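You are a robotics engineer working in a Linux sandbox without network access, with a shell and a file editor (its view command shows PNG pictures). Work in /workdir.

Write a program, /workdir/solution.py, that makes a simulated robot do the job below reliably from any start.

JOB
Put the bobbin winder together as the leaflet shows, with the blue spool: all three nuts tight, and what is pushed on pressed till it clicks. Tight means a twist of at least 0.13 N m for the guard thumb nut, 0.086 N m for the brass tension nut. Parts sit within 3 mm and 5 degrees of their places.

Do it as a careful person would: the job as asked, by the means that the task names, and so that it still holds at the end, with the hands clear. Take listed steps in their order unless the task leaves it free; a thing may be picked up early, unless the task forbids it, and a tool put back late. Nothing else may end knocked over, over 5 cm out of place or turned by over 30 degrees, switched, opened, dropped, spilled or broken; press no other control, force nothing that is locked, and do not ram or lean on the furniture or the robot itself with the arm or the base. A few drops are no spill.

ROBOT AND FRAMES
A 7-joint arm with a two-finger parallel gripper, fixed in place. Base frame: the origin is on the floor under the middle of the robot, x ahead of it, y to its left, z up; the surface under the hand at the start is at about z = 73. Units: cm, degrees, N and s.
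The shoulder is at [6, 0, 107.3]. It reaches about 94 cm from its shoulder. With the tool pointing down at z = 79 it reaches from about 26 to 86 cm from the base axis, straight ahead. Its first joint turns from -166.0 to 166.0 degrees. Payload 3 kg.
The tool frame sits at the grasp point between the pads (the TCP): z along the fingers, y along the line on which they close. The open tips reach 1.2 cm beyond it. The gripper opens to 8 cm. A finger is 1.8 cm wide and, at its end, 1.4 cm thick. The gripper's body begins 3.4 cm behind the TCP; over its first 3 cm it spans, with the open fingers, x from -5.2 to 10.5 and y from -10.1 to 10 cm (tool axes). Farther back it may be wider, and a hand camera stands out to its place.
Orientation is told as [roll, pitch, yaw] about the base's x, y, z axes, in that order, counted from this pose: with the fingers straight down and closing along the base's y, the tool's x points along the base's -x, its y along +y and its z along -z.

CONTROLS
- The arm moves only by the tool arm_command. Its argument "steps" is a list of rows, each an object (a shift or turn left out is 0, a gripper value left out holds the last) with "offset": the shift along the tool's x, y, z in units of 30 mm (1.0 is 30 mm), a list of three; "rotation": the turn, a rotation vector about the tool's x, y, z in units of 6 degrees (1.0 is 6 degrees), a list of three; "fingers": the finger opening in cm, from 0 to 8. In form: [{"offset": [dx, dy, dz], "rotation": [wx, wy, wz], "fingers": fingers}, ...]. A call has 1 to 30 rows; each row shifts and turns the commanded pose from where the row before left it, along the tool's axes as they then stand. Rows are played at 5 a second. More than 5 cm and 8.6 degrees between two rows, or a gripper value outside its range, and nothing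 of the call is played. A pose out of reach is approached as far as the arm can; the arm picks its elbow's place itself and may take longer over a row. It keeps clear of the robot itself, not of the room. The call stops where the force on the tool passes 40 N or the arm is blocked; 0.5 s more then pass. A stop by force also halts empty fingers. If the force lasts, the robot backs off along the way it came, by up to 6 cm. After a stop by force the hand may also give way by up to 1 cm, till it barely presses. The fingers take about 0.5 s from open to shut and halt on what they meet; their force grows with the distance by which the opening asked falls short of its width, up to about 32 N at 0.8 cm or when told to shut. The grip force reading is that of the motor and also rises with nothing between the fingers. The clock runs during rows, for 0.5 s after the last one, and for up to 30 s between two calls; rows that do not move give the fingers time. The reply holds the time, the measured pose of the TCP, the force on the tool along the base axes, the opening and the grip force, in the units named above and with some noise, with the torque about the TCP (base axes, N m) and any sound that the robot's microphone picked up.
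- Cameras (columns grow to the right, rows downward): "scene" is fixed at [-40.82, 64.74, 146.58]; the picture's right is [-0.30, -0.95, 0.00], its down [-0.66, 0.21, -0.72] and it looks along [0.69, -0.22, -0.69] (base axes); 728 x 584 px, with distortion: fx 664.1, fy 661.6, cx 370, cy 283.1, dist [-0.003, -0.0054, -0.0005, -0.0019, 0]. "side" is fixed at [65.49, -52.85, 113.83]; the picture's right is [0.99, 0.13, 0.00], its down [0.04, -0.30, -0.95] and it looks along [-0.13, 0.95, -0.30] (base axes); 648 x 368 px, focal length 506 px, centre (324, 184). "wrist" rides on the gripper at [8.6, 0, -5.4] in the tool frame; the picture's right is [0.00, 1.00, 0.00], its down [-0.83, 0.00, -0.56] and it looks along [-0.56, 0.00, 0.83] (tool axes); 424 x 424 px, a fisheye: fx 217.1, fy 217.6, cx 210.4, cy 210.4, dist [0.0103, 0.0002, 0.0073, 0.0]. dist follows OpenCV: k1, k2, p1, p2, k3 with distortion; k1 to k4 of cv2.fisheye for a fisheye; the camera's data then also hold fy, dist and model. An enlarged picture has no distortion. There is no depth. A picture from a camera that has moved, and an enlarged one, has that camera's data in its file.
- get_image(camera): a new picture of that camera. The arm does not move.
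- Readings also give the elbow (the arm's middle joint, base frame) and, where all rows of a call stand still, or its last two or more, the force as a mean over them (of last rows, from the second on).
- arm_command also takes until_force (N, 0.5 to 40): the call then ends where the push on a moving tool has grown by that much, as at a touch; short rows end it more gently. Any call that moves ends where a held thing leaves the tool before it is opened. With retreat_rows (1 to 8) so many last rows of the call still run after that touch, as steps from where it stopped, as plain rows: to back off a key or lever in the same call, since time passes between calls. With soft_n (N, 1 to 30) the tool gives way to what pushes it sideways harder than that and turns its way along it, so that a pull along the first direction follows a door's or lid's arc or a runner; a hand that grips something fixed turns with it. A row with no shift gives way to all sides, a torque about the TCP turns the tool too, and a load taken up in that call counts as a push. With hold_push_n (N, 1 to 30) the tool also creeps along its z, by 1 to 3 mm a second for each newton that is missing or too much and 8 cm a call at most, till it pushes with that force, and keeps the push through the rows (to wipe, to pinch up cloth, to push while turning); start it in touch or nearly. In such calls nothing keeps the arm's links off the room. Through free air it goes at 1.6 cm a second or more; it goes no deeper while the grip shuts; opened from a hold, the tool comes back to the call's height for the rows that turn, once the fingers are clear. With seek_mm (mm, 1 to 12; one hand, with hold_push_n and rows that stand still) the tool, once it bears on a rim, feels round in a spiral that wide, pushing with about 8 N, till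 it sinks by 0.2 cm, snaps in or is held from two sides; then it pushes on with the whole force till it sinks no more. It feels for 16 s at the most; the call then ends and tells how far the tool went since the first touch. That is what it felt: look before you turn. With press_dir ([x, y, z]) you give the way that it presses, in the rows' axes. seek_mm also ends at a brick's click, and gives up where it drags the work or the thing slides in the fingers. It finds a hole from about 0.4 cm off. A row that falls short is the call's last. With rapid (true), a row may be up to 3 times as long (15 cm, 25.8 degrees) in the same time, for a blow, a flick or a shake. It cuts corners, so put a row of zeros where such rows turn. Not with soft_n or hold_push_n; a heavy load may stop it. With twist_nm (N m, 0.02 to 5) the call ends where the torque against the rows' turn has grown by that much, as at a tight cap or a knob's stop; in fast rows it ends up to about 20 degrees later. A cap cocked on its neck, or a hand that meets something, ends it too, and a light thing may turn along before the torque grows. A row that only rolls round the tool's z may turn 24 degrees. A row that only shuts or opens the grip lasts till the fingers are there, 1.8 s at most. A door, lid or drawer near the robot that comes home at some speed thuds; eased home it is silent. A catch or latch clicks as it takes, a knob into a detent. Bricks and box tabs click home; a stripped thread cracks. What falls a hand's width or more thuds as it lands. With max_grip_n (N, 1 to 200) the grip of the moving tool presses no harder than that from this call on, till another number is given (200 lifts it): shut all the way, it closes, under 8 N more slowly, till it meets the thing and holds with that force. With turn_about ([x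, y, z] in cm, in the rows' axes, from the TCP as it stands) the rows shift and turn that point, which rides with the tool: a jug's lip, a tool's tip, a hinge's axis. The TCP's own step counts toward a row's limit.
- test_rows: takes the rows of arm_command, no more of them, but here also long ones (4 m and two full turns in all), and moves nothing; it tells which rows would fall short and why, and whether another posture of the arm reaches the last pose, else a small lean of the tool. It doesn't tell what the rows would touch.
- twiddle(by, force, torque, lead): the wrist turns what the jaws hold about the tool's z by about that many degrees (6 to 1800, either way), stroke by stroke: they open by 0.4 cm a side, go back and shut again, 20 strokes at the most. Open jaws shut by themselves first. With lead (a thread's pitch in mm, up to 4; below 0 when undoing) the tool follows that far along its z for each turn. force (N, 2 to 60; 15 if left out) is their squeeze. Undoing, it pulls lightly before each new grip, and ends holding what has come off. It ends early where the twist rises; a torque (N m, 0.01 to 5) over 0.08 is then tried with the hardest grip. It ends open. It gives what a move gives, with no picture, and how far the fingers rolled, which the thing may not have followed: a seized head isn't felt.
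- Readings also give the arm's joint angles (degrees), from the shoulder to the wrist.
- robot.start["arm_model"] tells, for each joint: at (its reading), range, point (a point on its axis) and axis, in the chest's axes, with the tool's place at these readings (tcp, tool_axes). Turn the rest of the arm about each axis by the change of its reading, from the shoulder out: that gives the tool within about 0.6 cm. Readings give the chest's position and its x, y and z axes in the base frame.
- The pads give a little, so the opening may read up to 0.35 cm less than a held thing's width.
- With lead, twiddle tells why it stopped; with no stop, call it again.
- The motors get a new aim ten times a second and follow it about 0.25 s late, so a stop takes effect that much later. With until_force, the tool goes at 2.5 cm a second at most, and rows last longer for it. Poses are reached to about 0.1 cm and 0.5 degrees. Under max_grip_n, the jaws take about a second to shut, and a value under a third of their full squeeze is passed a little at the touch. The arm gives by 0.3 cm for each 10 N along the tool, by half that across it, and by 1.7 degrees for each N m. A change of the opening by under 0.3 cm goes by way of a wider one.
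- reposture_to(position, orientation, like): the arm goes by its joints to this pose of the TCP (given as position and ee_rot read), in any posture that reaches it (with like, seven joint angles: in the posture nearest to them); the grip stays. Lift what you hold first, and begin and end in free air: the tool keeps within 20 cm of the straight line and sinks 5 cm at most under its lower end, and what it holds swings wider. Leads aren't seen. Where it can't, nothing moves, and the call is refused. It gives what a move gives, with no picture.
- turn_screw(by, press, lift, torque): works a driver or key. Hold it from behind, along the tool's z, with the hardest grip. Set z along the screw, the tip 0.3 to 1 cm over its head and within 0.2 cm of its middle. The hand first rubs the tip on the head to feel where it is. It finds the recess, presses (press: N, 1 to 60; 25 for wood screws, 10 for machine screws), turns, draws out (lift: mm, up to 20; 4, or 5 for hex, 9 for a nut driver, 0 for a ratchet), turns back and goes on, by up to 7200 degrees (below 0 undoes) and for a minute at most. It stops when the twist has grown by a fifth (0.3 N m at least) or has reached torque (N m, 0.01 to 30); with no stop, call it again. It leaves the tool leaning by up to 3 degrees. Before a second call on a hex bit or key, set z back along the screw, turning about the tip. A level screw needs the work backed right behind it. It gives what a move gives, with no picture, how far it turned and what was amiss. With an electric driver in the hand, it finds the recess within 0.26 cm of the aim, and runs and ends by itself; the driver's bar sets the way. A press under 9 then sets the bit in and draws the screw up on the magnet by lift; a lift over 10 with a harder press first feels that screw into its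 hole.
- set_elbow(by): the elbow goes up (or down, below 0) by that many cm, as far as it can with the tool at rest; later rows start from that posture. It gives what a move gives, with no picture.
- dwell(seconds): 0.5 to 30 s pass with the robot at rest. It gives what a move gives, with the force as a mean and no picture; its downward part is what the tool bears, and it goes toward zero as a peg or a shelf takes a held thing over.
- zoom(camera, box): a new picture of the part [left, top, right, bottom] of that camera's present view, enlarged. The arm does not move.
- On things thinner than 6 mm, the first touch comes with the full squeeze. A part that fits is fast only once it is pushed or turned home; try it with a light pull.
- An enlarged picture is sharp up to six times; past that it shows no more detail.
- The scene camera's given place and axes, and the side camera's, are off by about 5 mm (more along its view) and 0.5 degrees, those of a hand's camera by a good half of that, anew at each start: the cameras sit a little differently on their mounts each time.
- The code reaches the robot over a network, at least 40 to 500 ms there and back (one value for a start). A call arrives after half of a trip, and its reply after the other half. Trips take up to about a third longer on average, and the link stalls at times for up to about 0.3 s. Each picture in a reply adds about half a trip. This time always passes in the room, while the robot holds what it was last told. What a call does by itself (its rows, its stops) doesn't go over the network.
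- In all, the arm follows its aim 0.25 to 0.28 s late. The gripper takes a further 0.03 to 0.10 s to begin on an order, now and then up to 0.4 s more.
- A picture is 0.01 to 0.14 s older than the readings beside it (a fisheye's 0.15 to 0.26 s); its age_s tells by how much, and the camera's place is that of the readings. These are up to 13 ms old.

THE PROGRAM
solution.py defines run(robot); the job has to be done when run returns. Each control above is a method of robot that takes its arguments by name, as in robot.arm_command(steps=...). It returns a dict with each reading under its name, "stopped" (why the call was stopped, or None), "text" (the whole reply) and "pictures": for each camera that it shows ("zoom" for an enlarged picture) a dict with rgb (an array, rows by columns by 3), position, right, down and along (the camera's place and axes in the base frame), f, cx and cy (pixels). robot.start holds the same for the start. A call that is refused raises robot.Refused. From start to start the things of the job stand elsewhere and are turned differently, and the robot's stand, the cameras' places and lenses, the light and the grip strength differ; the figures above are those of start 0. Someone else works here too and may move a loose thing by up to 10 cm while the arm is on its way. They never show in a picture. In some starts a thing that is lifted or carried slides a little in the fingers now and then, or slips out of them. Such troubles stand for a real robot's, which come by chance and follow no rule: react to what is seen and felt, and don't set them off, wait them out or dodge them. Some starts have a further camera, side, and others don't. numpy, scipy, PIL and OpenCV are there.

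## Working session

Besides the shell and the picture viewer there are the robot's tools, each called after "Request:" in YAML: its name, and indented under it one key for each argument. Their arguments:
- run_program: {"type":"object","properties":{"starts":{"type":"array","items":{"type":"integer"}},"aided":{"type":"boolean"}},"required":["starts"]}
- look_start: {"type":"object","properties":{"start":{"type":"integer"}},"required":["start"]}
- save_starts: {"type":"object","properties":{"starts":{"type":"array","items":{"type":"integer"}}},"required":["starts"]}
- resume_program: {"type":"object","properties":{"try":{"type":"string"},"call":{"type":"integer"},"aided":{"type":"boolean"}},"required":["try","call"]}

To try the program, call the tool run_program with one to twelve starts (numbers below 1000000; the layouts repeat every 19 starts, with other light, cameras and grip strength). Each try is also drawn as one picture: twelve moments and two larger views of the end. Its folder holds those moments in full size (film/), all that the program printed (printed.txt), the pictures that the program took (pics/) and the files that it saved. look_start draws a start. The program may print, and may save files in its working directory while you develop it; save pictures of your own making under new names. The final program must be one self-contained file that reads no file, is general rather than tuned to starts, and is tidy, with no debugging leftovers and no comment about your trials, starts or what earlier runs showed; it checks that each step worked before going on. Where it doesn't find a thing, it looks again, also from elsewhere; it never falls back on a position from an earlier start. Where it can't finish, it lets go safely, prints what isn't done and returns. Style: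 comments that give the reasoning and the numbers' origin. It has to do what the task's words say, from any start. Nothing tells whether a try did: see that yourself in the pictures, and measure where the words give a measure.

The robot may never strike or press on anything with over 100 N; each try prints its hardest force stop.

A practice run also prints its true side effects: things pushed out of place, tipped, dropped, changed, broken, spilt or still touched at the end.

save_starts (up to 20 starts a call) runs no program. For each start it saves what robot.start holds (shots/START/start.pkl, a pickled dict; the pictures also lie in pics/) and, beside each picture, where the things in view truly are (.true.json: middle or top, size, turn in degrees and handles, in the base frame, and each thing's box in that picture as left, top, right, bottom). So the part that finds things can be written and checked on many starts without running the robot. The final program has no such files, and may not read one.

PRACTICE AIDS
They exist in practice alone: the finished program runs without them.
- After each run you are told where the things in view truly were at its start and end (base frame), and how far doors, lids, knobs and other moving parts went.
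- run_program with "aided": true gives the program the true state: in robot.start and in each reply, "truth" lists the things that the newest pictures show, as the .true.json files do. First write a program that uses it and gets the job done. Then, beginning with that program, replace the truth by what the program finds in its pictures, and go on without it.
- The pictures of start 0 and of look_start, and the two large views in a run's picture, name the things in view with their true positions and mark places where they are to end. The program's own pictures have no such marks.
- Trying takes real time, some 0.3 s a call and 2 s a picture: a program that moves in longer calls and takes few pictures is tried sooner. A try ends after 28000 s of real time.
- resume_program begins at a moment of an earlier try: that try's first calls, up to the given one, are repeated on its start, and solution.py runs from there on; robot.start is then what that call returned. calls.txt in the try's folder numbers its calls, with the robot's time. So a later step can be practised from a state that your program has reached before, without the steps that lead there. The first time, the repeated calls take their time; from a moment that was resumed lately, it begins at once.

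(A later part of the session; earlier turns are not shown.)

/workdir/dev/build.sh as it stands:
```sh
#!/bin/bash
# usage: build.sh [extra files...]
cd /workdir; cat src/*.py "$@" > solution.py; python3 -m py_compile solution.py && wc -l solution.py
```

```bash
cd /workdir && awk '/^STEP 5/{p=1} /^STEP 6/{p=0} p' runs/024_start105/log.txt | grep -n "heard" | cut -c1-300;  awk '/^STEP 5/{p=1} /^STEP 6/{p=0} p' runs/024_start105/log.txt | sed -n 101,150p | cut -c1-260; cat src/e_arm.py | sed -n 40,179p
```

```text
117:   #409 t=762 mv {'steps': 20, 'until_force': 3.0, 'soft_n': 2.0}  [40.73, 38.28, 79.91] [-0.1, -0.4, 90.3] F [0.9, 1.3, -3.0] gap 1.16 33.7 ['heard: snap', "stopped in row 19: the force on the tool changed by as much as was asked; the commanded pose now lies on the row's line, as far along as t
   #398 t=745 mv {'steps': 2} f=0.00 [40.68, 38.29, 79.94] [0.0, -0.1, 90.3] F [1.6, 0.0, 0.8] gap 1.16 33.7 ['mean force: [0.73, 0.28, 0.01]']
GRIP guide post 1.16 1.2 33.7 miss [-0.11  0.05 -0.03] [0.02 0.   0.01]
   #399 t=747 mv {'steps': 4, 'until_force': 15.0}  [40.75, 38.22, 82.91] [0.0, -0.1, 90.3] F [-0.6, 0.4, -1.2] gap 1.16 33.9 
   #400 test True [40.77 38.24 79.98]
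   #401 t=750 mv {'steps': 12}  [40.84, 38.26, 85.43] [0.0, -0.1, 90.3] F [-0.5, 0.4, 0.9] gap 1.16 34.2 ['mean force: [-0.09, 0.05, -0.24]']
   #402 look body [40.77 38.19 77.26] 9.0
BODY [-0.03  0.    0.  ] 0.18 0.77 518
   #403 t=753 mv {'steps': 6, 'until_force': 6.0}  [40.69, 38.26, 82.7] [0.0, -0.1, 90.8] F [-0.1, -0.7, -0.5] gap 1.16 33.6 ['mean force: [-0.15, 0.18, -0.25]']
   #404 look guide [40.73 38.18 78.01] 2.5
GUIDE [0.02 0.06 0.  ] 0.84 137
   #405 look hold [40.69 38.21 82.41] 3.02
HOLD guide post [-0.1   0.01  0.  ] [-0.08  1.08  0.  ] 0.74
   #406 t=755 mv {'steps': 1}  [40.66, 38.24, 82.66] [-0.1, -0.4, 90.3] F [0.1, -0.5, -0.2] gap 1.16 34.7 
   #407 t=756 mv {'steps': 3, 'until_force': 6.0}  [40.67, 38.22, 82.18] [-0.1, -0.6, 90.3] F [-0.4, -0.7, 0.1] gap 1.16 34.0 ['mean force: [0.03, -0.11, -0.34]']
   #408 t=757 mv {'steps': 3, 'until_force': 6.0}  [40.78, 38.21, 81.63] [-0.1, -0.6, 90.3] F [1.2, 1.0, -1.0] gap 1.16 33.3 ['mean force: [-0.32, -0.23, -0.08]']
MISS [ 0.03 -0.01  0.12]
   #409 t=762 mv {'steps': 20, 'until_force': 3.0, 'soft_n': 2.0}  [40.73, 38.28, 79.91] [-0.1, -0.4, 90.3] F [0.9, 1.3, -3.0] gap 1.16 33.7 ['heard: snap', "stopped in row 19: the force on the tool changed by as much as was asked; the commanded pose now lies 
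SLIDE -0.05
   #410 t=763 mv {'steps': 2} f=2.16 [40.74, 38.28, 80.02] [-0.1, -0.4, 90.3] F [1.2, -0.8, -0.1] gap 2.13 0.1 ['mean force: [0.27, 0.26, -0.35]']
   #411 t=766 mv {'steps': 8, 'until_force': 6.0}  [40.75, 38.26, 84.46] [-0.1, -0.4, 90.3] F [0.5, 0.1, -1.0] gap 2.13 0.1 ['mean force: [0.09, -0.02, -0.08]']
   #412 look seat [40.75 38.24 79.69] 3.62
SEAT guide post [ 0.01  0.01 -0.01] 0.06 0.65
   #413 t=771 mv {'steps': 17} f=8.00 [40.07, 37.26, 89.74] [0.2, 0.1, 47.7] F [-0.3, -0.9, -0.9] gap 7.99 0.0 ['mean force: [-0.03, 0.07, 0.13]']
   #414 look close [40.75 38.25 80.55] 2.5
   #415 t=777 mv {'steps': 23} f=8.00 [41.78, 37.56, 89.72] [-0.1, 0.2, 137.6] F [0.3, -0.2, -0.3] gap 7.99 0.0 ['mean force: [-0.11, -0.13, 0.01]']
   #416 look close [40.75 38.25 80.55] 2.5
NOTE close guide post [40.74 38.16 77.38] tilt 0.0 yaw 41.8 [0.76, 0.67]
NOTE post off by 0.55
        forearm = turn((droop + 12.1) * side) @ wrist / stretch
    return stretch, wrap(bearing(-out @ tool.R), np.mean(TWIST_RANGE))


def twist_and_tilt(tool):
    """A tool's orientation as its turn about itself and the rotation vector of its tilt, both from the arm's direction."""
    R = turn(-Z * azimuth(tool.p)) @ tool.R
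    tilt = swing(-Z, R[:, 2])
    return wrap(bearing(-(tilt.T @ R)[:, 0]), posture(tool)[1]), turn_vector(tilt)


def within_reach(tool, spare=0.0):
    """A quick guess at whether the arm reaches a pose with some cm to spare; test_rows has the last word."""
    return 27.0 < posture(tool)[0] < 32.7 + 39.3 - spare


def easy_twist(tool):
    return TWIST_RANGE[0] <= posture(tool)[1] <= TWIST_RANGE[1]


def between(a, b, share):
    return Pose(a.p + share * (b.p - a.p), turn(share * turn_vector(b.R @ a.R.T)) @ a.R)


def straight(a, b, step=ROW_SHIFT):
    """Poses along the straight way from a to b, without a."""
    count = int(max(norm(b.p - a.p) / step, norm(turn_vector(b.R @ a.R.T)) / ROW_TURN)) + 1
    return [between(a, b, s) for s in np.arange(1, count + 1) / count]


def arc(a, b):
    """Poses from a to b round the robot, turning the hand the way that joint 7 allows."""
    ends = [np.array([azimuth(t.p), radius(t.p), t.p[2], twist, *tilt])
            for t in (a, b) for twist, tilt in [twist_and_tilt(t)]]
    ends[1][0] = wrap(ends[1][0], ends[0][0])

    def at(s):
        direction, r, z, twist, *tilt = ends[0] + s * (ends[1] - ends[0])
        return Pose(flat(SHOULDER) + r * heading(direction) + z * Z,
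                    turn(Z * direction) @ turn(tilt) @ turn(Z * twist) @ TOOL_DOWN)

    probes = [at(s) for s in np.linspace(0, 1, 13)]
    longest = max(max(norm(v.p - u.p) / ROW_SHIFT, norm(turn_vector(v.R @ u.R.T)) / ROW_TURN)
                  for u, v in zip(probes, probes[1:]))
    count = int(12 * longest) + 1
    return [at(s) for s in np.arange(1, count + 1) / count]


def rows_along(start, poses):
    return [{'offset': (before.local(after.p) / 3).round(6).tolist(),
             'rotation': (turn_vector(before.R.T @ after.R) / 6).round(6).tolist()}
            for before, after in zip([start, *poses], poses)]


def tool_pose(reading):
    return Pose(reading['position'],
                Rotation.from_euler('xyz', reading['ee_rot'], degrees=True).as_matrix() @ TOOL_DOWN)


class Arm:
    """The robot's controls in terms of poses, with the newest readings."""

    def __init__(self, robot):
        self.robot, self.reading = robot, robot.start
        self.aim = self.tool            # the pose from which the next row counts, as far as it can be told
        self.lens = Lens(robot.start['pictures']['wrist'], self.tool)
        self.clicked = False

    @property
    def tool(self):
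        return tool_pose(self.reading)

    @property
    def gap(self):
        return self.reading['finger_gap']

    def command(self, rows, **options):
        """Plays rows. Returns why they were stopped, or None."""
        self.reading = self.robot.arm_command(steps=rows, **options)
        heard = ' '.join(line for line in self.reading['text'].splitlines() if 'heard' in line)
        self.clicked = (self.clicked or 'snap' in heard or 'click' in heard) and 'pop' not in heard
        self.aim = self.tool
        return self.reading['stopped']

    def follow(self, poses, fingers=None, rest=0, fingers_from=0, **options):
        """Moves through the poses and stands still for `rest` rows; the fingers move at the row
        `fingers_from`. Returns why it stopped, or None."""
        poses = [*poses, *[poses[-1] if poses else self.aim] * rest]
        for first in range(0, len(poses), ROWS_A_CALL):
            part = poses[first:first + ROWS_A_CALL]
            rows = rows_along(self.aim, part)
            if fingers is not None and first <= fingers_from < first + len(rows):
                rows[fingers_from - first]['fingers'] = float(np.clip(fingers, 0, 8))
            if self.command(rows, **options):
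                break
            # The arm scatters by about 0.5 mm round its aim at each move, so only half of a small miss is real.
            if norm(self.tool.p - part[-1].p) < 0.25 and not {'soft_n', 'hold_push_n'} & set(options):
                self.aim = between(part[-1], self.tool, 0.5)
        return self.reading['stopped']

    def line(self, goal, step=ROW_SHIFT, **options):
        return self.follow(straight(self.aim, goal, step), **options)

    def shut(self, rest=2):
        """Shuts the fingers. The jolt of their touch may stop the call, which leaves them slack."""
        if self.follow([], 0.0, rest):
            self.follow([], 0.0, rest)

    def roll(self, by, **options):
        """Rolls the tool about itself, clockwise as seen from behind, in rows of up to 24 degrees."""
        count = int(abs(by) / 23.9) + 1
        return self.command([{'rotation': [0.0, 0.0, float(by) / count / 6]}] * count, **options)

    def raise_elbow(self):
        """An elbow that has swung aside stays there, and the forearm then comes near the leaflet."""
        hub = self.tool((0, 0, -20.7)) - SHOULDER
        if abs((np.array(self.reading['elbow']) - SHOULDER) @ unit(cross(Z, hub))) > 9.0:
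            with contextlib.suppress(self.robot.Refused):
                self.reading = self.robot.set_elbow(by=20)
                self.aim = self.tool

    def reaches(self, poses):
        """Whether the robot itself finds a way through the poses; a few long rows stand for them."""
        few = poses[::-1][::len(poses) // ROWS_A_CALL + 1][::-1]
        try:
            return 'every row is in reach' in self.robot.test_rows(steps=rows_along(self.aim, few))['text']
        except self.robot.Refused:      # too long to be tested
            return True

    def look(self, point, half):
        """An enlarged wrist picture that shows `half` cm round a point."""
        box = self.lens.box((self.tool * self.lens.mount).local(point), half)
        return View(self.robot.zoom(camera='wrist', box=box)['pictures']['zoom'], self.lens, self.gap)

    def viewpoint(self, point, yaw, lean, distance, off_axis=0.0):
        """The tool's pose at which the camera sees a point `off_axis` degrees above its picture's middle."""
        camera = hand_pose((0, 0, 0), yaw, lean) * self.lens.mount
        return hand_pose(point - camera(distance * turn(X * off_axis) @ Z), yaw, lean)
```

```bash
cd /workdir && cat dev/dropper.py; cat src/j_scout.py
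```

```text
# ---- drop injection (development only) ----
_rng = np.random.default_rng(int(os.getcwd().split('start')[-1]) + 1000)
_drops = collections.Counter()
_go0 = Scout.go
def _go(self, goal, fingers=None, rest=3):
    th = self.held
    if th is not None and _drops[th] < 1 and id(th) not in _spared:
        if _rng.random() < DROP_P.get(th.kind.name, 0.5):
            legs = self.route(goal)
            if legs:
                poses = legs[0] + legs[1] + legs[2]
                k = int(_rng.integers(1, len(poses)))
                _drops[th] += 1
                self.arm.follow(poses[:k + 3], self.arm.gap + 1.5, 0, max(0, k - 1))
                self.arm.follow([], 0.0, rest=3)
                log('NOTE injected drop', th.kind.name, poses[k].p, 'body frame', self.room.body.local(poses[k].p), 'gap', self.arm.gap)
                raise Stuck('injected drop')
        _spared.add(id(th))
    return _go0(self, goal, fingers, rest)
_spared = set(); DROP_P = {}
Scout.go = _go
_do0 = Fitter.do
def _do(self, step):
    try:
        _do0(self, step)
    except Stuck as why:
        log('NOTE FAILED STEP', step.kind.name, why); print('FAILED', step.kind.name, why)
        thing = next(t for t in self.room.loose if t.kind is step.kind and (t.lost or sum(u.kind is step.kind and u.lost for u in self.room.loose) == 0))
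        thing.pose = self.room.body * step.seat; self.room.fix(thing, step)
        if step.kind.name in ('drive wheel', 'spool pin', 'wheel guard', 'motor pulley', 'felt pad', 'blue spool'): raise
Fitter.do = _do
# ----------------------------------------------------------------------------------------------
# Getting about and looking round.
# ----------------------------------------------------------------------------------------------

CARRY = 8.0         # the fingers and what they hold travel this far over the table, above any loose part
# Rounds over the table: the TCP's radius, height and lean, and the radius and half size of each picture.
# All are higher than the leaflet, which isn't known yet on the first round.
ROUNDS = [(58, 106, -15, [(46, 17), (75, 19)]), (66, 106, -28, [(52, 16), (78, 18)]), (50, 104, -10, [(40, 16), (68, 20)])]


class Scout:
    """Keeps the picture of the room up to date, and takes the hand through it."""

    def __init__(self, robot):
        self.arm, self.room = Arm(robot), Room()
        self.held = None                # a thing whose pose counts from the tool's
        # The scene camera is aimed at the work, which tells where to start looking.
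        scene = camera_pose(robot.start['pictures']['scene'])
        self.facing = azimuth(scene.p + scene.axis * (TABLE - scene.p[2]) / scene.axis[2])
        self.rounds = 0

    def bulk(self):
        """Points on all that moves with the tool, in its frame, with the fingers at any opening."""
        load = [self.held.pose(self.held.shape.corners)] if self.held else []
        return np.vstack([HAND, finger_skin(8.0), finger_skin(2.0), *load])

    def route(self, goal):
        """The legs of a way straight up, round the robot and straight down, no higher than needed; None if
        there is none. The arm lags by 0.25 s, so two still rows keep it from cutting a corner."""
        start, bulk, room = self.arm.aim, self.bulk(), self.room

        def free(pose):
            points = pose(bulk)
            return points[:, 2].min() > room.level + CARRY and room.clearance(points, enough=2.0) >= 1.5

        def lifted(pose, height, widest):
            inward = max(0.0, radius(pose.p) - widest) * heading(azimuth(pose.p))
            return pose.shifted(Z * max(0.0, height - pose.p[2]) - inward)

        for widest, height in itertools.product((np.inf, 60.0), room.level + np.arange(CARRY + 1.5, 40, 2.5)):
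            up, over = lifted(start, height, widest), lifted(goal, height, widest)
            # A load is drawn in first, so that it stays over ground where the hand can work.
            inner = lifted(up, height, max(68.0, radius(over.p)) if self.held else np.inf)
            across = arc(up, inner) + arc(inner, over)
            if all(within_reach(pose, -0.2) for pose in across) and all(map(free, [up, *across][::-1])):
                return straight(start, up) + [up] * 2, across + [over] * 2, straight(over, goal)
        return None

    def go(self, goal, fingers=None, rest=3):
        """Takes the hand to a pose. The fingers change their opening once they are up in free air."""
        legs = self.route(goal)
        if legs is None:
            raise Stuck('there is no free way for the hand')
        up, across, down = legs
        stopped = self.arm.follow(up + across + down, fingers, rest, len(up))
        if stopped or norm(self.arm.tool.p - goal.p) > 1.0:
            raise Stuck(f'the hand did not arrive ({stopped})')
        self.arm.raise_elbow()

    def look(self, point, half, skip=()):
        view = self.arm.look(point, half)
        view.blockers = self.room.solids(skip)
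        if self.held and self.held not in skip:
            view.blockers.append((self.held.shape, self.arm.tool * self.held.pose))
        return view

    def face(self, point, distance, twist=0.0, lean=0.0, off_axis=0.0, skip=()):
        """Takes the camera to where it sees a point, as near to the wished stance as the room allows."""
        changes = sorted(itertools.product((0, 25, -25, 55, -55, 90, -90, 135, 180), (0, 12, -12, 25, -25), (1, 1.3)),
                         key=lambda c: abs(c[0]) / 25 + abs(c[1]) / 12 + 5 * (c[2] - 1))
        bulk, around = self.bulk(), point + np.array([X, -X, Y, -Y]) * 0.8
        for blind in (False, True):
            for more_twist, more_lean, farther in changes:
                pose = self.arm.viewpoint(point, azimuth(point) + twist + more_twist, lean + more_lean,
                                          distance * farther, off_axis)
                eye = (pose * self.arm.lens.mount).p
                hidden = any(shape.hides(at.local(around), at.local(eye)).any() for shape, at in self.room.solids(skip))
                if (within_reach(pose, 1.5) and easy_twist(pose) and (blind or not hidden) and pose(bulk)[:, 2].min() > self.room.level + 12
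                        and self.room.clearance(pose(bulk)) > 2.0 and self.route(pose)):
                    return self.go(pose, None if self.held else 8.0, rest=4)
        raise NoRoom('there is no room to look')

    def look_round(self, point, half, distance, stances, skip, off_axis=0.0):
        """Pictures of a point from those of the stances (twist, lean) that the room allows."""
        views = []
        for twist, lean in stances:
            with contextlib.suppress(NoRoom):
                self.face(point, distance, twist, lean, off_axis, skip)
                views.append(self.look(point, half, skip))
        return views

    def sweep(self):
        """Overlapping pictures of the whole table, from other places each time."""
        r, z, lean, tiles = ROUNDS[self.rounds % len(ROUNDS)]
        directions = self.facing + np.arange(-64, 65, 16) + (0, 6, -6, 3)[self.rounds % 4]
        self.rounds += 1
        if abs(wrap(azimuth(self.arm.tool.p) - directions[-1])) < abs(wrap(azimuth(self.arm.tool.p) - directions[0])):
            directions = directions[::-1]
        views = []
        for direction in directions:
            self.go(hand_pose(flat(SHOULDER) + r * heading(direction) + z * Z, direction, lean), 8.0)
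            views += [self.look(flat(SHOULDER) + at * heading(direction) + self.room.level * Z, half) for at, half in tiles]
        return views

    def survey(self):
        """Finds the furniture and the body, calibrates the camera on the body, then finds the parts."""
        room = self.room
        for _ in ROUNDS:
            room.leaflet, room.boards = None, []
            views = self.sweep()
            self.arm.lens.wood = table_tint(views)
            if find_furniture(room, views, self.facing):
                room.body = find_body(room, views, room.table.p, 60)
                if room.body is not None and self.calibrate():
                    break
        else:
            raise Stuck('the table with the winder is not to be seen')
        fit_furniture(room, views, 0.4)
        self.identify(views, room.table.p, 66)

    def calibrate(self):
        """Looks at the body from all round, since the camera's given place is off by more than a pin's play.
        Says whether all the pictures then agree, which they don't if the body was moved meanwhile."""
        room, pairs = self.room, []
        for twist, lean, distance, off_axis in ((-90, 0, 25, 0), (0, -25, 27, 10), (0, 25, 30, 0), (0, 0, 27, 15),
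                                                (90, 0, 25, 0), (180, 0, 25, 0)):
            self.face(room.body.p + Z, distance, twist, lean, off_axis, skip=[BODY])
            pairs.append([self.look(room.body((x, 0, 1)), 6.5, [BODY]) for x in (-5, 5)])
        views = sum(pairs, [])
        rough = calibrate(views, BODY, room.body, (1.0, 0.7, 0.5, 0.3))
        pose = calibrate(views, BODY_TOP, rough, (0.3, 0.2, 0.1, 0.05))
        log('CAL', pose.p, pose.yaw, agreement(views, BODY_TOP, pose), self.arm.lens.error.p, turn_vector(self.arm.lens.error.R))
        if min(agreement(pair, BODY_TOP, pose)[0] for pair in pairs) < SEEN:
            self.arm.lens.error = Pose()
            return False
        room.body, room.level = pose, pose.p[2] - BODY_HEIGHT
        return True

    def identify(self, views, middle, half, least=LIKELY):
        """Has a close look at each patch in the views that nothing accounts for, and shares out the
        lost things among those that are like them by `least`."""
        room = self.room
        evidence = [Evidence(view, room) for view in views]
        lost = [thing for thing in room.loose if thing.lost]
        kinds = list(dict.fromkeys(thing.kind for thing in lost))
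        finds, visited = [], []
        for _ in range(3):      # parts that touch make one patch, so what is left of it gets another look
            patches = [patch for patch in seeds(evidence, room, middle, half)
                       if all(norm(patch[0] - spot) > 1.2 for spot in visited)]
            while patches:
                spot, extent = patches.pop(int(np.argmin([norm(p[0] - self.arm.tool.p) for p in patches])))
                visited.append(spot)
                with contextlib.suppress(NoRoom):
                    self.face(spot, 22.0)
                TAG[0] = 'seed'
                close = Evidence(self.look(spot, np.clip(extent + 2.0, 3.5, 9.0)), room)
                for results in finds:
                    kind = max(results, key=lambda kind: results[kind][0])
                    close.cover(kind.shape, results[kind][1])
                results = recognise([close, *evidence], room, kinds, spot)
                log('SEED', spot, round(extent, 1), [(k.name, round(float(m), 2), int(p.tilt)) for k, (m, p) in sorted(results.items(), key=lambda r: -r[1][0])[:3]])
                if results and max(mark for mark, _ in results.values()) > LIKELY:
                    finds.append(results)
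                    kind = max(results, key=lambda kind: results[kind][0])
                    for item in evidence:
                        item.cover(kind.shape, results[kind][1])
        marks = np.array([[results.get(thing.kind, (0.0,))[0] for results in finds] for thing in lost])
        for row, column in zip(*linear_sum_assignment(marks.reshape(len(lost), -1), maximize=True)):
            thing = lost[row]
            if marks[row, column] > least:
                thing.seen(finds[column][thing.kind][1])

    def review(self, views, middle, half, least):
        """Gives up the known things that are gone from the views, and looks for the lost ones in them."""
        for thing in self.room.loose:
            if not thing.lost and norm(flat(thing.middle - middle)) < half:
                evidence = [Evidence(view, self.room, [thing]) for view in views if view.inside(view.project(thing.middle))]
                mark = likeness(evidence, thing.kind, thing.pose)
                thing.lost = mark is not None and mark < 0.15
                log('REVIEW', thing.kind.name, mark)
        self.identify(views, middle, half, least)

    def find(self, kind):
        """The nearest loose part of a kind. For a lost one it looks where it last was, then on and behind
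        the winder, then, if there is no other, everywhere. A doubtful likeness only counts the second time round."""
        room = self.room
        things = [thing for thing in room.loose if thing.kind is kind]
        looks = [(flat(thing.middle) + Z * room.level, 15.0, ((0, 0), (100, -20)))
                 for thing in things if thing.lost and thing.pose is not None]
        looks += [(room.body.p, 22.0, ((-80, -10), (45, -25), (170, -10))), (None, 66.0, ())]
        for least, (spot, half, stances) in [*itertools.product((SEEN, LIKELY), looks), (LIKELY, looks[-1])]:
            if not (all if spot is None or least < SEEN else any)(thing.lost for thing in things):
                break
            TAG[0] = 'find'
            if spot is None:
                self.review(self.sweep(), room.table.p, half, least)
            else:
                self.review(self.look_round(spot, half, 34.0, stances, [BODY, *room.mounted]), spot, 1.2 * half, least)
        found = [thing for thing in things if not thing.lost]
        if not found:
            raise Missing(f'the {kind.name} is nowhere to be seen')
        return min(found, key=lambda thing: norm(thing.middle - room.body.p))

    def see_body(self, point):
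        """Whether the body still stands where it did, by a picture round a point on it. In its place it
        gives an agreement of 0.6 to 0.8; a fit to the wrong edges gives up to 0.55."""
        room, winder = self.room, self.room.winder()
        TAG[0] = 'body'
        view = self.look(point, 9.0, [BODY, *room.mounted])
        pose = fit([view], winder, room.body, RESTING, 0.25)
        mark, count = agreement([view], winder, pose)
        log('BODY', pose.p - room.body.p, pose.yaw - room.body.yaw, mark, count)
        if count < 250:     # most of it is hidden, as behind the guard, so what was known is the better guess
            return count < 60 or (mark > 0.5 and norm(pose.p - room.body.p) < 0.2)
        if mark > 0.58:
            room.body = pose
        return mark > 0.58

    def locate_body(self):
        """Finds the body anew, looking past what the hand holds."""
        room = self.room
        for stances in (((0, 0), (100, 0)), ((-60, 0), (170, 0))):
            TAG[0] = 'locate'
            views = self.look_round(room.body.p, 20.0, 36.0, stances, [BODY, *room.mounted], 20.0)
            pose = find_body(room, views, room.body.p, 30, [room.body]) if views else None
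            log('NOTE locate', pose and (pose.p - room.body.p, pose.yaw - room.body.yaw))
            if pose is not None:
                room.body = pose
                return

    def check_body(self):
        """A mishap may have shifted the body, and then nothing near it would be recognised."""
        def stands():
            self.face(self.room.body.p, 24.0, skip=[BODY, *self.room.mounted])
            return self.see_body(self.room.body.p)

        with contextlib.suppress(NoRoom):
            if not stands():
                self.locate_body()
                stands()
```

```bash
cd /workdir && sed -i 's/DROP_P.get(th.kind.name, 0.5)/DROP_P.get(th.kind.name, 0.35)/; s/^_spared = set(); DROP_P = {}/_spared = set(); DROP_P = {"thumb nut": .45, "brass nut": .6, "speed knob": .5, "spool cap": .6, "tension disc": .4}/' dev/dropper.py && rm -rf dev/old/src_024 && cp -r src dev/old/src_024 && dev/build.sh dev/hooks.py dev/dropper.py && timeout 300 python3 dev/plantest.py 11 2>&1 | tail -5; df -h /workdir | tail -1
```

```text
2626 solution.py
11 4s seats r<=75 wheel guard [r87 t0 L-35 sh-5.0 sk-15 ->rest t0]; guide post [r86 t90 L25 sk60 short ->rest t90 TW -9 -106] [r71 t90 L-53 ->rest t0]; bobbin [r88 t0 L-35 ->rest t0]; spool cap [r81 t23 L35 ->rest t0]
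/dev/vda        252G  5.8G   76G   8% /
```

Request:
run_program:
  starts: [108,109,110,111,112,113,114,115]

```text
start 108: the program ran to its end; ended at 2928 s after 5120 calls; force stops 0; side effects: none; picture: runs/025_start108/film.png
truly, at the start (base frame, cm): bobbin winder body middle [39.2, 50.1, 77.1], turned -34.0 degrees; drive wheel middle [64.4, 15.4, 75.7], turned -72.0 degrees; wheel guard middle [52.3, 29.7, 74.7], turned -146.0 degrees; tension disc middle [14.4, 53.2, 74.8], turned -45.0 degrees; tension disc middle [10.1, 57.5, 74.8], turned -45.0 degrees; tension spring middle [35.0, 76.3, 73.7], turned 85.0 degrees; felt pad middle [14.0, 67.0, 74.8], turned -45.0 degrees; tall blue spool middle [1.6, 70.3, 76.4], turned 15.0 degrees; motor pulley middle [58.8, 23.3, 74.4], turned -121.0 degrees; guard thumb nut middle [78.5, 33.7, 73.6], turned 27.0 degrees; guard thumb nut middle [22.3, 46.2, 73.6], turned -88.0 degrees; empty bobbin middle [29.8, 34.1, 73.5], turned -61.0 degrees; speed knob middle [57.1, 9.8, 74.7], turned 121.0 degrees; thread guide post middle [54.0, 15.5, 74.4], turned -109.0 degrees; brass tension nut middle [-2.4, 74.6, 73.6], turned 2.0 degrees; spool pin middle [20.4, 60.7, 78.6], turned -45.0 degrees
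truly, at the end (base frame, cm): bobbin winder body middle [39.3, 50.1, 77.1], turned -34.0 degrees; drive wheel middle [46.0, 49.2, 79.3], turned -31.0 degrees; wheel guard middle [45.2, 49.8, 78.1], turned -34.0 degrees; tension disc middle [14.4, 53.2, 74.8], turned -45.0 degrees; tension disc middle [10.1, 57.5, 74.8], turned -45.0 degrees; tension spring middle [35.0, 76.3, 73.7], turned 85.0 degrees; felt pad middle [33.9, 57.2, 79.8], turned -41.0 degrees; tall blue spool middle [33.9, 57.4, 82.6], turned 64.0 degrees; motor pulley middle [43.0, 51.2, 78.0], turned -54.0 degrees; guard thumb nut middle [49.5, 46.9, 79.7], turned -29.0 degrees; guard thumb nut middle [41.0, 52.6, 79.7], turned -76.0 degrees; empty bobbin middle [28.5, 39.4, 73.5], turned -74.0 degrees; speed knob middle [43.2, 42.4, 78.3], turned -172.0 degrees; thread guide post middle [53.3, 39.2, 75.4], turned 170.0 degrees; brass tension nut middle [-2.4, 74.6, 73.6], turned 2.0 degrees; spool pin middle [33.9, 57.4, 82.0], turned -40.0 degrees
FAILED guide post the hand did not arrive (None)
FAILED bobbin the hand did not arrive (None)
FAILED tension disc the hand did not arrive (None)
FAILED tension disc the hand did not arrive (None)
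FAILED spring the hand did not arrive (None)
FAILED brass nut the hand did not arrive (None)
FAILED blue spool the blue spool is nowhere to be seen
Stopped because the blue spool is nowhere to be seen. Not fitted: blue spool, spool cap.

start 109: the program ran to its end; ended at 824 s after 313 calls; force stops 0; side effects: none; picture: runs/025_start109/film.png
truly, at the start (base frame, cm): bobbin winder body middle [58.4, 36.0, 77.1], turned -41.0 degrees; drive wheel middle [67.9, 5.1, 75.7], turned -29.0 degrees; wheel guard middle [53.5, 13.5, 74.4], turned 79.0 degrees; tension disc middle [31.0, 35.6, 74.8], turned -44.0 degrees; tension disc middle [26.7, 39.8, 74.8], turned -44.0 degrees; tension spring middle [39.7, 48.9, 74.5], turned 51.0 degrees; felt pad middle [30.4, 49.4, 74.8], turned -44.0 degrees; tall blue spool middle [26.0, 58.4, 76.4], turned 74.0 degrees; motor pulley middle [83.0, 31.8, 73.6], turned 166.0 degrees; guard thumb nut middle [43.3, 22.2, 73.6], turned -102.0 degrees; guard thumb nut middle [89.5, 14.6, 74.0], turned -70.0 degrees; empty bobbin middle [72.8, 20.0, 74.3], turned 120.0 degrees; speed knob middle [80.4, -12.5, 73.9], turned 31.0 degrees; thread guide post middle [85.6, -1.1, 75.4], turned -52.0 degrees; brass tension nut middle [47.1, 52.4, 74.4], turned -164.0 degrees; spool pin middle [36.9, 43.1, 78.6], turned -44.0 degrees
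truly, at the end (base frame, cm): bobbin winder body middle [58.4, 36.0, 77.1], turned -41.0 degrees; drive wheel middle [65.0, 34.2, 79.4], turned 5.0 degrees; wheel guard middle [53.5, 13.5, 74.4], turned 79.0 degrees; tension disc middle [31.0, 35.6, 74.8], turned -44.0 degrees; tension disc middle [26.7, 39.8, 74.8], turned -44.0 degrees; tension spring middle [39.7, 48.9, 74.5], turned 51.0 degrees; felt pad middle [30.4, 49.4, 74.8], turned -44.0 degrees; tall blue spool middle [26.0, 58.4, 76.4], turned 74.0 degrees; motor pulley middle [65.0, 32.2, 78.9], turned 121.0 degrees; guard thumb nut middle [43.3, 22.2, 73.6], turned -102.0 degrees; guard thumb nut middle [89.5, 14.6, 74.0], turned -70.0 degrees; empty bobbin middle [72.8, 20.0, 74.3], turned 120.0 degrees; speed knob middle [80.4, -12.5, 73.9], turned 31.0 degrees; thread guide post middle [85.6, -1.1, 75.4], turned -52.0 degrees; brass tension nut middle [47.1, 52.4, 74.4], turned -164.0 degrees; spool pin middle [36.9, 43.1, 78.6], turned -44.0 degrees
FAILED motor pulley the motor pulley is nowhere to be seen
Stopped because the motor pulley is nowhere to be seen. Not fitted: motor pulley, wheel guard, thumb nut, thumb nut, guide post, speed knob, bobbin, tension disc, tension disc, spring, brass nut, spool pin, felt pad, blue spool, spool cap.

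start 110: the program ran to its end; ended at 2683 s after 1410 calls; force stops 0; side effects: none; picture: runs/025_start110/film.png
truly, at the start (base frame, cm): bobbin winder body middle [44.5, 57.0, 77.1], turned -52.0 degrees; drive wheel middle [73.6, 10.7, 74.9], turned 131.0 degrees; wheel guard middle [73.6, 36.1, 74.7], turned 31.0 degrees; tension disc middle [16.3, 57.5, 74.8], turned -49.0 degrees; tension disc middle [12.4, 62.0, 74.8], turned -49.0 degrees; tension spring middle [31.0, 51.4, 73.7], turned -138.0 degrees; felt pad middle [17.0, 71.2, 74.8], turned -49.0 degrees; tall blue spool middle [0.4, 70.7, 76.4], turned 103.0 degrees; motor pulley middle [37.3, 31.9, 73.6], turned 8.0 degrees; guard thumb nut middle [59.7, 24.2, 74.4], turned -150.0 degrees; guard thumb nut middle [38.6, 43.7, 73.6], turned 142.0 degrees; empty bobbin middle [64.7, 44.2, 74.0], turned -86.0 degrees; speed knob middle [66.7, 12.8, 74.4], turned -78.0 degrees; thread guide post middle [80.3, 28.3, 75.4], turned -134.0 degrees; brass tension nut middle [26.7, 82.7, 74.4], turned -171.0 degrees; spool pin middle [22.9, 64.4, 78.6], turned -49.0 degrees
truly, at the end (base frame, cm): bobbin winder body middle [44.4, 57.0, 77.1], turned -52.0 degrees; drive wheel middle [50.6, 54.1, 79.3], turned 170.0 degrees; wheel guard middle [49.9, 54.8, 78.1], turned -51.0 degrees; tension disc middle [37.5, 59.0, 78.2], turned -42.0 degrees; tension disc middle [37.4, 59.0, 78.6], turned 172.0 degrees; tension spring middle [37.4, 59.1, 79.5], turned -87.0 degrees; felt pad middle [41.5, 65.5, 79.7], turned -68.0 degrees; tall blue spool middle [41.5, 65.5, 82.5], turned 82.0 degrees; motor pulley middle [48.3, 56.9, 78.0], turned 47.0 degrees; guard thumb nut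 middle [53.1, 50.9, 79.7], turned -157.0 degrees; guard thumb nut middle [46.8, 58.9, 79.7], turned 137.0 degrees; empty bobbin middle [50.6, 54.1, 80.6], turned -45.0 degrees; speed knob middle [45.8, 48.5, 78.3], turned -120.0 degrees; thread guide post middle [41.2, 53.8, 79.7], turned 130.0 degrees; brass tension nut middle [37.4, 59.1, 80.8], turned 23.0 degrees; spool pin middle [41.5, 65.6, 81.9], turned -38.0 degrees
The bobbin winder is put together.

start 111: the program ran to its end; ended at 3559 s after 1612 calls; force stops 0; side effects: none; picture: runs/025_start111/film.png
truly, at the start (base frame, cm): bobbin winder body middle [32.4, 46.9, 77.1], turned -54.0 degrees; drive wheel middle [61.3, 15.2, 75.7], turned -165.0 degrees; wheel guard middle [56.4, 30.7, 74.7], turned 26.0 degrees; tension disc middle [5.4, 52.2, 74.8], turned -46.0 degrees; tension disc middle [1.2, 56.5, 74.8], turned -46.0 degrees; tension spring middle [10.6, 54.2, 74.5], turned 149.0 degrees; felt pad middle [5.2, 66.0, 74.8], turned -46.0 degrees; tall blue spool middle [12.7, 47.0, 75.6], turned 102.0 degrees; motor pulley middle [20.2, 36.1, 73.6], turned 142.0 degrees; guard thumb nut middle [77.3, 23.2, 73.6], turned 143.0 degrees; guard thumb nut middle [47.2, 3.5, 73.6], turned -106.0 degrees; empty bobbin middle [27.9, 31.9, 73.5], turned 28.0 degrees; speed knob middle [41.4, 20.7, 74.7], turned -49.0 degrees; thread guide post middle [47.2, 17.7, 74.4], turned 111.0 degrees; brass tension nut middle [16.2, 43.0, 73.6], turned 42.0 degrees; spool pin middle [11.5, 59.6, 78.6], turned -46.0 degrees
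truly, at the end (base frame, cm): bobbin winder body middle [32.5, 46.8, 77.1], turned -54.0 degrees; drive wheel middle [38.5, 43.7, 79.3], turned -128.0 degrees; wheel guard middle [37.9, 44.6, 78.1], turned -54.0 degrees; tension disc middle [14.8, 49.9, 73.2], turned 77.0 degrees; tension disc middle [25.6, 49.2, 78.2], turned -69.0 degrees; tension spring middle [25.6, 49.1, 79.1], turned 137.0 degrees; felt pad middle [29.9, 55.5, 79.7], turned -54.0 degrees; tall blue spool middle [29.9, 55.5, 82.5], turned 95.0 degrees; motor pulley middle [36.4, 46.6, 78.0], turned 178.0 degrees; guard thumb nut middle [41.0, 40.4, 79.7], turned 149.0 degrees; guard thumb nut middle [34.9, 48.6, 79.7], turned -80.0 degrees; empty bobbin middle [38.5, 43.7, 80.6], turned 79.0 degrees; speed knob middle [33.6, 38.3, 78.3], turned -26.0 degrees; thread guide post middle [29.2, 43.8, 79.7], turned 125.0 degrees; brass tension nut middle [25.6, 49.2, 80.8], turned -1.0 degrees; spool pin middle [29.9, 55.5, 81.9], turned -70.0 degrees
FAILED tension disc the tension disc is not where it was
FAILED spring the fingers missed the spring
The bobbin winder is put together.

start 112: the program ran to its end; ended at 1809 s after 1027 calls; force stops 0; side effects: none; picture: runs/025_start112/film.png
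truly, at the start (base frame, cm): bobbin winder body middle [52.4, 56.2, 77.1], turned -37.0 degrees; drive wheel middle [45.3, 40.3, 74.9], turned 173.0 degrees; wheel guard middle [83.0, 20.1, 74.7], turned -148.0 degrees; tension disc middle [25.0, 56.8, 74.8], turned -45.0 degrees; tension disc middle [20.7, 61.0, 74.8], turned -45.0 degrees; tension spring middle [23.3, 76.4, 74.5], turned -164.0 degrees; felt pad middle [24.6, 70.6, 74.8], turned -45.0 degrees; tall blue spool middle [14.8, 73.5, 76.4], turned 156.0 degrees; motor pulley middle [70.1, 33.2, 74.4], turned -34.0 degrees; guard thumb nut middle [79.1, 7.2, 73.6], turned -97.0 degrees; guard thumb nut middle [82.1, 32.7, 74.4], turned -76.0 degrees; empty bobbin middle [64.7, 8.5, 73.5], turned 48.0 degrees; speed knob middle [47.6, 29.8, 73.9], turned 23.0 degrees; thread guide post middle [75.9, 23.1, 74.4], turned 111.0 degrees; brass tension nut middle [35.2, 51.5, 73.6], turned 5.0 degrees; spool pin middle [31.0, 64.2, 78.6], turned -45.0 degrees
truly, at the end (base frame, cm): bobbin winder body middle [52.3, 56.2, 77.1], turned -37.0 degrees; drive wheel middle [58.9, 54.9, 79.3], turned -180.0 degrees; wheel guard middle [58.1, 55.6, 78.1], turned -37.0 degrees; tension disc middle [45.0, 56.5, 78.2], turned -33.0 degrees; tension disc middle [36.9, 61.8, 73.2], turned 170.0 degrees; tension spring middle [44.9, 56.6, 79.1], turned 98.0 degrees; felt pad middle [47.3, 63.8, 79.7], turned -69.0 degrees; tall blue spool middle [47.4, 63.8, 82.5], turned 118.0 degrees; motor pulley middle [56.1, 57.1, 78.0], turned 32.0 degrees; guard thumb nut middle [62.2, 52.4, 79.7], turned -160.0 degrees; guard thumb nut middle [54.1, 58.6, 79.7], turned -72.0 degrees; empty bobbin middle [58.9, 54.9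, 80.6], turned 98.0 degrees; speed knob middle [55.7, 48.3, 78.3], turned 45.0 degrees; thread guide post middle [49.9, 52.3, 79.7], turned 143.0 degrees; brass tension nut middle [44.9, 56.5, 80.8], turned 29.0 degrees; spool pin middle [47.3, 63.7, 81.9], turned -67.0 degrees
The bobbin winder is put together.

start 113: the program ran to its end; ended at 8348 s after 3337 calls; force stops 0; side effects: none; picture: runs/025_start113/film.png
truly, at the start (base frame, cm): bobbin winder body middle [46.2, 44.7, 77.1], turned -44.0 degrees; drive wheel middle [65.7, 8.7, 75.7], turned 55.0 degrees; wheel guard middle [76.4, 22.0, 74.7], turned -143.0 degrees; tension disc middle [19.9, 47.0, 74.8], turned -44.0 degrees; tension disc middle [15.5, 51.1, 74.8], turned -44.0 degrees; tension spring middle [44.0, 26.5, 73.7], turned 149.0 degrees; felt pad middle [19.3, 60.7, 74.8], turned -44.0 degrees; tall blue spool middle [2.5, 59.8, 76.4], turned -132.0 degrees; motor pulley middle [72.1, 12.8, 74.4], turned -67.0 degrees; guard thumb nut middle [50.1, 56.4, 73.6], turned 92.0 degrees; guard thumb nut middle [71.7, 1.6, 73.8], turned -101.0 degrees; empty bobbin middle [41.3, 22.1, 73.5], turned -42.0 degrees; speed knob middle [79.0, 33.9, 73.9], turned -94.0 degrees; thread guide post middle [60.8, 12.3, 74.4], turned 169.0 degrees; brass tension nut middle [26.8, 74.7, 74.4], turned 135.0 degrees; spool pin middle [25.7, 54.5, 78.6], turned -44.0 degrees
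truly, at the end (base frame, cm): bobbin winder body middle [46.2, 44.6, 77.1], turned -45.0 degrees; drive wheel middle [52.6, 42.5, 79.3], turned 86.0 degrees; wheel guard middle [51.9, 43.2, 78.1], turned -45.0 degrees; tension disc middle [3.8, 58.2, 73.2], turned 129.0 degrees; tension disc middle [14.0, 65.5, 76.2], turned -114.0 degrees; tension spring middle [39.0, 45.8, 78.7], turned 37.0 degrees; felt pad middle [24.0, 63.4, 77.8], turned -124.0 degrees; tall blue spool middle [7.7, 74.5, 74.7], turned 8.0 degrees; motor pulley middle [50.1, 45.0, 78.0], turned 10.0 degrees; guard thumb nut middle [48.3, 46.8, 79.7], turned 107.0 degrees; guard thumb nut middle [55.5, 39.6, 79.7], turned -10.0 degrees; empty bobbin middle [52.6, 42.5, 80.6], turned -13.0 degrees; speed knob middle [48.5, 36.4, 78.3], turned -8.0 degrees; thread guide post middle [43.4, 41.1, 79.7], turned 135.0 degrees; brass tension nut middle [36.9, 78.3, 73.6], turned -154.0 degrees; spool pin middle [18.4, 56.0, 80.6], turned -162.0 degrees
FAILED tension disc the tension disc lies otherwise than it seemed to
FAILED tension disc the tension disc lies otherwise than it seemed to
FAILED brass nut the hand did not get through (stopped in row 3: the force on the tool changed by as much as was asked; the commanded pose now lies on the row's line, as far along as the tool got)
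FAILED spool pin the spool pin is not where it was
Stopped because the spool pin is not where it was. Not fitted: spool pin, felt pad, blue spool, spool cap.

start 114: the program ran to its end; ended at 2243 s after 1107 calls; force stops 0; side effects: none; picture: runs/025_start114/film.png
truly, at the start (base frame, cm): bobbin winder body middle [46.3, 46.0, 77.1], turned -31.0 degrees; drive wheel middle [83.7, 14.5, 74.9], turned -79.0 degrees; wheel guard middle [76.4, 40.1, 74.7], turned -144.0 degrees; tension disc middle [24.0, 56.0, 74.8], turned -49.0 degrees; tension disc middle [20.1, 60.5, 74.8], turned -49.0 degrees; tension spring middle [3.2, 78.7, 73.7], turned -179.0 degrees; felt pad middle [24.6, 69.8, 74.8], turned -49.0 degrees; tall blue spool middle [32.1, 54.5, 74.7], turned -138.0 degrees; motor pulley middle [50.7, 21.1, 73.6], turned 162.0 degrees; guard thumb nut middle [62.2, 37.4, 74.4], turned -87.0 degrees; guard thumb nut middle [62.8, 18.8, 74.4], turned -62.0 degrees; empty bobbin middle [76.0, 20.4, 74.3], turned 70.0 degrees; speed knob middle [48.4, 25.3, 73.9], turned -116.0 degrees; thread guide post middle [58.0, 13.6, 75.4], turned 7.0 degrees; brass tension nut middle [11.3, 63.1, 74.0], turned -176.0 degrees; spool pin middle [30.5, 63.0, 78.6], turned -49.0 degrees
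truly, at the end (base frame, cm): bobbin winder body middle [46.4, 45.9, 77.1], turned -31.0 degrees; drive wheel middle [53.1, 45.3, 79.3], turned 121.0 degrees; wheel guard middle [52.2, 45.9, 78.1], turned -31.0 degrees; tension disc middle [39.0, 45.4, 78.2], turned -52.0 degrees; tension disc middle [39.1, 45.4, 78.6], turned -80.0 degrees; tension spring middle [39.1, 45.5, 79.5], turned 149.0 degrees; felt pad middle [40.6, 52.9, 79.7], turned -154.0 degrees; tall blue spool middle [40.6, 52.9, 82.5], turned 176.0 degrees; motor pulley middle [50.1, 47.2, 78.0], turned -124.0 degrees; guard thumb nut middle [47.9, 48.5, 79.7], turned -134.0 degrees; guard thumb nut middle [56.6, 43.2, 79.7], turned -51.0 degrees; empty bobbin middle [53.1, 45.3, 80.6], turned 115.0 degrees; speed knob middle [50.6, 38.4, 78.3], turned -77.0 degrees; thread guide post middle [44.4, 41.8, 79.7], turned -31.0 degrees; brass tension nut middle [39.0, 45.4, 80.8], turned -119.0 degrees; spool pin middle [40.7, 52.9, 81.9], turned -69.0 degrees
The bobbin winder is put together.

start 115: the program ran to its end; ended at 2137 s after 1197 calls; force stops 0; side effects: none; picture: runs/025_start115/film.png
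truly, at the start (base frame, cm): bobbin winder body middle [31.5, 45.8, 77.1], turned 54.0 degrees; drive wheel middle [56.1, 33.7, 75.7], turned -57.0 degrees; wheel guard middle [71.8, 28.7, 74.5], turned 42.0 degrees; tension disc middle [3.9, 55.4, 74.8], turned -46.0 degrees; tension disc middle [-0.3, 59.7, 74.8], turned -46.0 degrees; tension spring middle [14.6, 46.7, 73.7], turned -113.0 degrees; felt pad middle [3.7, 69.2, 74.8], turned -46.0 degrees; tall blue spool middle [19.2, 59.3, 74.6], turned 47.0 degrees; motor pulley middle [34.6, 24.3, 74.4], turned 128.0 degrees; guard thumb nut middle [63.0, 45.5, 73.6], turned -62.0 degrees; guard thumb nut middle [61.9, 29.0, 74.4], turned 166.0 degrees; empty bobbin middle [48.7, 5.1, 74.0], turned 95.0 degrees; speed knob middle [44.9, 39.2, 73.9], turned -64.0 degrees; thread guide post middle [32.4, 26.7, 75.4], turned 134.0 degrees; brass tension nut middle [21.7, 54.6, 73.6], turned -104.0 degrees; spool pin middle [10.0, 62.7, 78.6], turned -46.0 degrees
truly, at the end (base frame, cm): bobbin winder body middle [31.5, 45.8, 77.1], turned 54.0 degrees; drive wheel middle [32.7, 52.5, 79.3], turned -18.0 degrees; wheel guard middle [32.2, 51.7, 78.1], turned 53.0 degrees; tension disc middle [31.3, 38.4, 78.2], turned -60.0 degrees; tension disc middle [31.3, 38.6, 78.6], turned -83.0 degrees; tension spring middle [31.3, 38.6, 79.5], turned -135.0 degrees; felt pad middle [24.1, 40.8, 79.7], turned -52.0 degrees; tall blue spool middle [24.2, 40.8, 82.5], turned -73.0 degrees; motor pulley middle [30.5, 49.6, 78.0], turned 17.0 degrees; guard thumb nut middle [29.1, 47.6, 79.7], turned -73.0 degrees; guard thumb nut middle [35.1, 55.8, 79.7], turned 158.0 degrees; empty bobbin middle [32.7, 52.5, 80.6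], turned -171.0 degrees; speed knob middle [39.3, 49.4, 78.3], turned -45.0 degrees; thread guide post middle [35.4, 43.6, 79.7], turned -127.0 degrees; brass tension nut middle [31.3, 38.5, 80.8], turned 7.0 degrees; spool pin middle [24.1, 40.8, 81.9], turned -67.0 degrees
The bobbin winder is put together.
```

```bash
cd /workdir; python3 dev/digest.py 025 > /tmp/d25.txt; awk '/^== 025_start108/{p=1} /^== 025_start109/{p=0} p' /tmp/d25.txt | cut -c1-200 | uniq -c | head -60
```

```text
      1 == 025_start108
      1    [2 wheel guard call 136] NOTE injected drop wheel guard [45.22 49.77 85.81] body frame [5.09 3.   8.51] gap 0.0
      1        NOTE locate (array([-0.05, -0.03, -0.  ]), -0.032579500187665644)
      1        NOTE close wheel guard [45.24 49.77 77.27] tilt 0.6 yaw -33.9 [0.84, 0.89]
      1    [4 thumb nut call 249] #263 t=528 F [0.4, -0.2, 0.1] gap 3.54 0.0 ['heard: thud']
      1        NOTE injected drop thumb nut [52.95 44.41 84.06] body frame [14.47  2.8   6.75] gap 0.0
      1        NOTE close thumb nut [49.45 46.82 79.26] tilt 3.2 yaw -33.2 [0.26, 0.19]
      1        TIGHTEN [0.04, 0.14, 0.14, 0.25, 0.39]
      1    [5 guide post call 363] MOVE guide post [56.29 14.72 74.54] tilt 90.4 yaw -108.6 r 52.4 (1.25, 3.5) (False, (251), 62, 0, 0, 0) [37.25 46.08 77.35] tilt 0.0 yaw -33.5
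      1        #377 t=727 F [-0.1, -0.7, -0.5] gap 2.56 0.0 ['heard: thud']
      1        NOTE injected drop guide post [52.31 21.51 87.6 ] body frame [ 26.63 -16.66  10.3 ] gap 0.0
      1        MOVE guide post [55.81 17.24 74.52] tilt 89.8 yaw -109.3 r 52.71 (1.25, 3.5) (False, (250), 62, 0, 0, 0) [37.23 46.05 77.35] tilt 0.0 yaw -33.7
      1        GUIDE [ 0.06 -0.23  0.  ] 0.5 82
      1        MEASURE guide post [37.27 45.74 77.3 ] tilt 0.0 yaw -179.7 moved [-0.02 -0.09 -0.15] 0.46
      1        MEASURE guide post [37.27 45.76 77.3 ] tilt 0.0 yaw -177.4 moved [-0.    0.02 -0.  ] 0.42
      1        RECOGNISE 0.43 [37.28 46.77 77.23] tilt 0.5 yaw 48.2
      1        #527 t=839 F [-0.5, 0.8, 0.2] gap 1.12 37.2 ['heard: pop']
      3        THREAD the guide post cannot be brought to its place as it is held
      1        STUCK the guide post cannot be brought to its place as it is held
     17        STUCK the hand did not arrive (None)
      1        NOTE FAILED STEP guide post the hand did not arrive (None)
      1    [6 speed knob call 582] MOVE speed knob [57.02  9.79 73.96] tilt 0.8 yaw 79.2 r 51.95 (0.0, 1.75) (False, (135), 15, 0, 0, 0) [57.97 10.13 73.9 ] tilt 0.0 yaw -78.9
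      1        HOLD speed knob [ 0.26 -0.08 -0.32] [-0.11  0.61  0.05] 0.77
      1        SEEK gap 2.55 36.9 ['mean force: [-0.49, -0.83, 2.76]', 'the tool went since the first touch: [0.01, -0.37, -1.08]', 'heard: snap', 'stopped in row 2: it sank and bears again, or is held from t
      1    [7 bobbin call 1418] MOVE bobbin [29.85 34.11 73.12] tilt 0.4 yaw 93.3 r 41.62 (0.0, 1.1) (False, (195), 7, 0, 0, 0) [39.43 36.9  73.1 ] tilt 0.0 yaw -42.1
      1        STUCK the bobbin cannot be brought to its place as it is held
      1        NOTE injected drop bobbin [28.11 39.54 82.6 ] body frame [ -3.59 -14.92   5.3 ] gap 0.01
     19        STUCK the hand did not arrive (None)
      1        NOTE FAILED STEP bobbin the hand did not arrive (None)
      1    [8 tension disc call 1866] STUCK there is no way to take the tension disc as it lies
     19        STUCK the hand did not arrive (None)
      1        NOTE FAILED STEP tension disc the hand did not arrive (None)
      1    [9 tension disc call 2137] STUCK there is no way to take the tension disc as it lies
     19        STUCK the hand did not arrive (None)
      1        NOTE FAILED STEP tension disc the hand did not arrive (None)
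      1    [10 spring call 2402] STUCK there is no way to take the spring as it lies
     19        STUCK the hand did not arrive (None)
      1        NOTE FAILED STEP spring the hand did not arrive (None)
      1    [11 brass nut call 3371] STUCK there is no way to take the brass nut as it lies
     19        STUCK the hand did not arrive (None)
      1        NOTE FAILED STEP brass nut the hand did not arrive (None)
      1    [12 spool pin call 4192] MOVE spool pin [20.39 60.71 74.14] tilt 0.4 yaw -29.7 r 62.39 (2.2, 8.9) (False, (180), 35, 0, 0, 0) [33.95 57.17 77.4 ] tilt 0.0 yaw -33.7
      1        BODY [-0.06  0.11 -0.  ] 0.34 0.45 332
      1        NOTE locate (array([-0.04,  0.12, -0.  ]), 0.20101077923752797)
      1        BODY [ 0.01  0.   -0.  ] -0.06 0.49 408
      1        NOTE locate (array([-0.02,  0.01, -0.  ]), -0.07120218731576955)
      1        HOLD spool pin [-0.08 -0.04 -0.37] [-0.15 -4.22  0.  ] 0.76
      1        NOTE close spool pin [33.87 57.28 77.44] tilt 1.1 yaw 116.5 [0.51, 0.68]
      1    [13 felt pad call 4840] NOTE injected drop felt pad [33.9  57.39 90.05] body frame [-8.54  3.1  12.75] gap 0.0
      1        BODY [-0.01 -0.03  0.  ] 0.05 0.47 942
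      1        NOTE locate (array([ 0.  , -0.01, -0.  ]), -0.015678828288912428)
      1        BODY [ 0. -0.  0.] 0.04 0.47 952
      1        NOTE close felt pad [33.92 57.25 79.63] tilt 1.8 yaw -34.0 [0.81, 0.62]
      1    [14 blue spool call 4869] NOTE injected drop blue spool [33.9  57.38 92.51] body frame [-8.54  3.09 15.2 ] gap 0.0
      1        NOTE locate (array([0.02, 0.  , 0.  ]), -0.0010324099501701767)
      1        NOTE close blue spool [33.81 57.37 81.09] tilt 1.7 yaw -33.6 [0.36, 0.31]
      1        STUCK the blue spool is nowhere to be seen
      1        NOTE FAILED STEP blue spool the blue spool is nowhere to be seen
      1    end: 14 blue spool call 4869 | #5117 t=2928 t arrive (None)
      1 FAILED bobbin the hand did not arrive (None)
```

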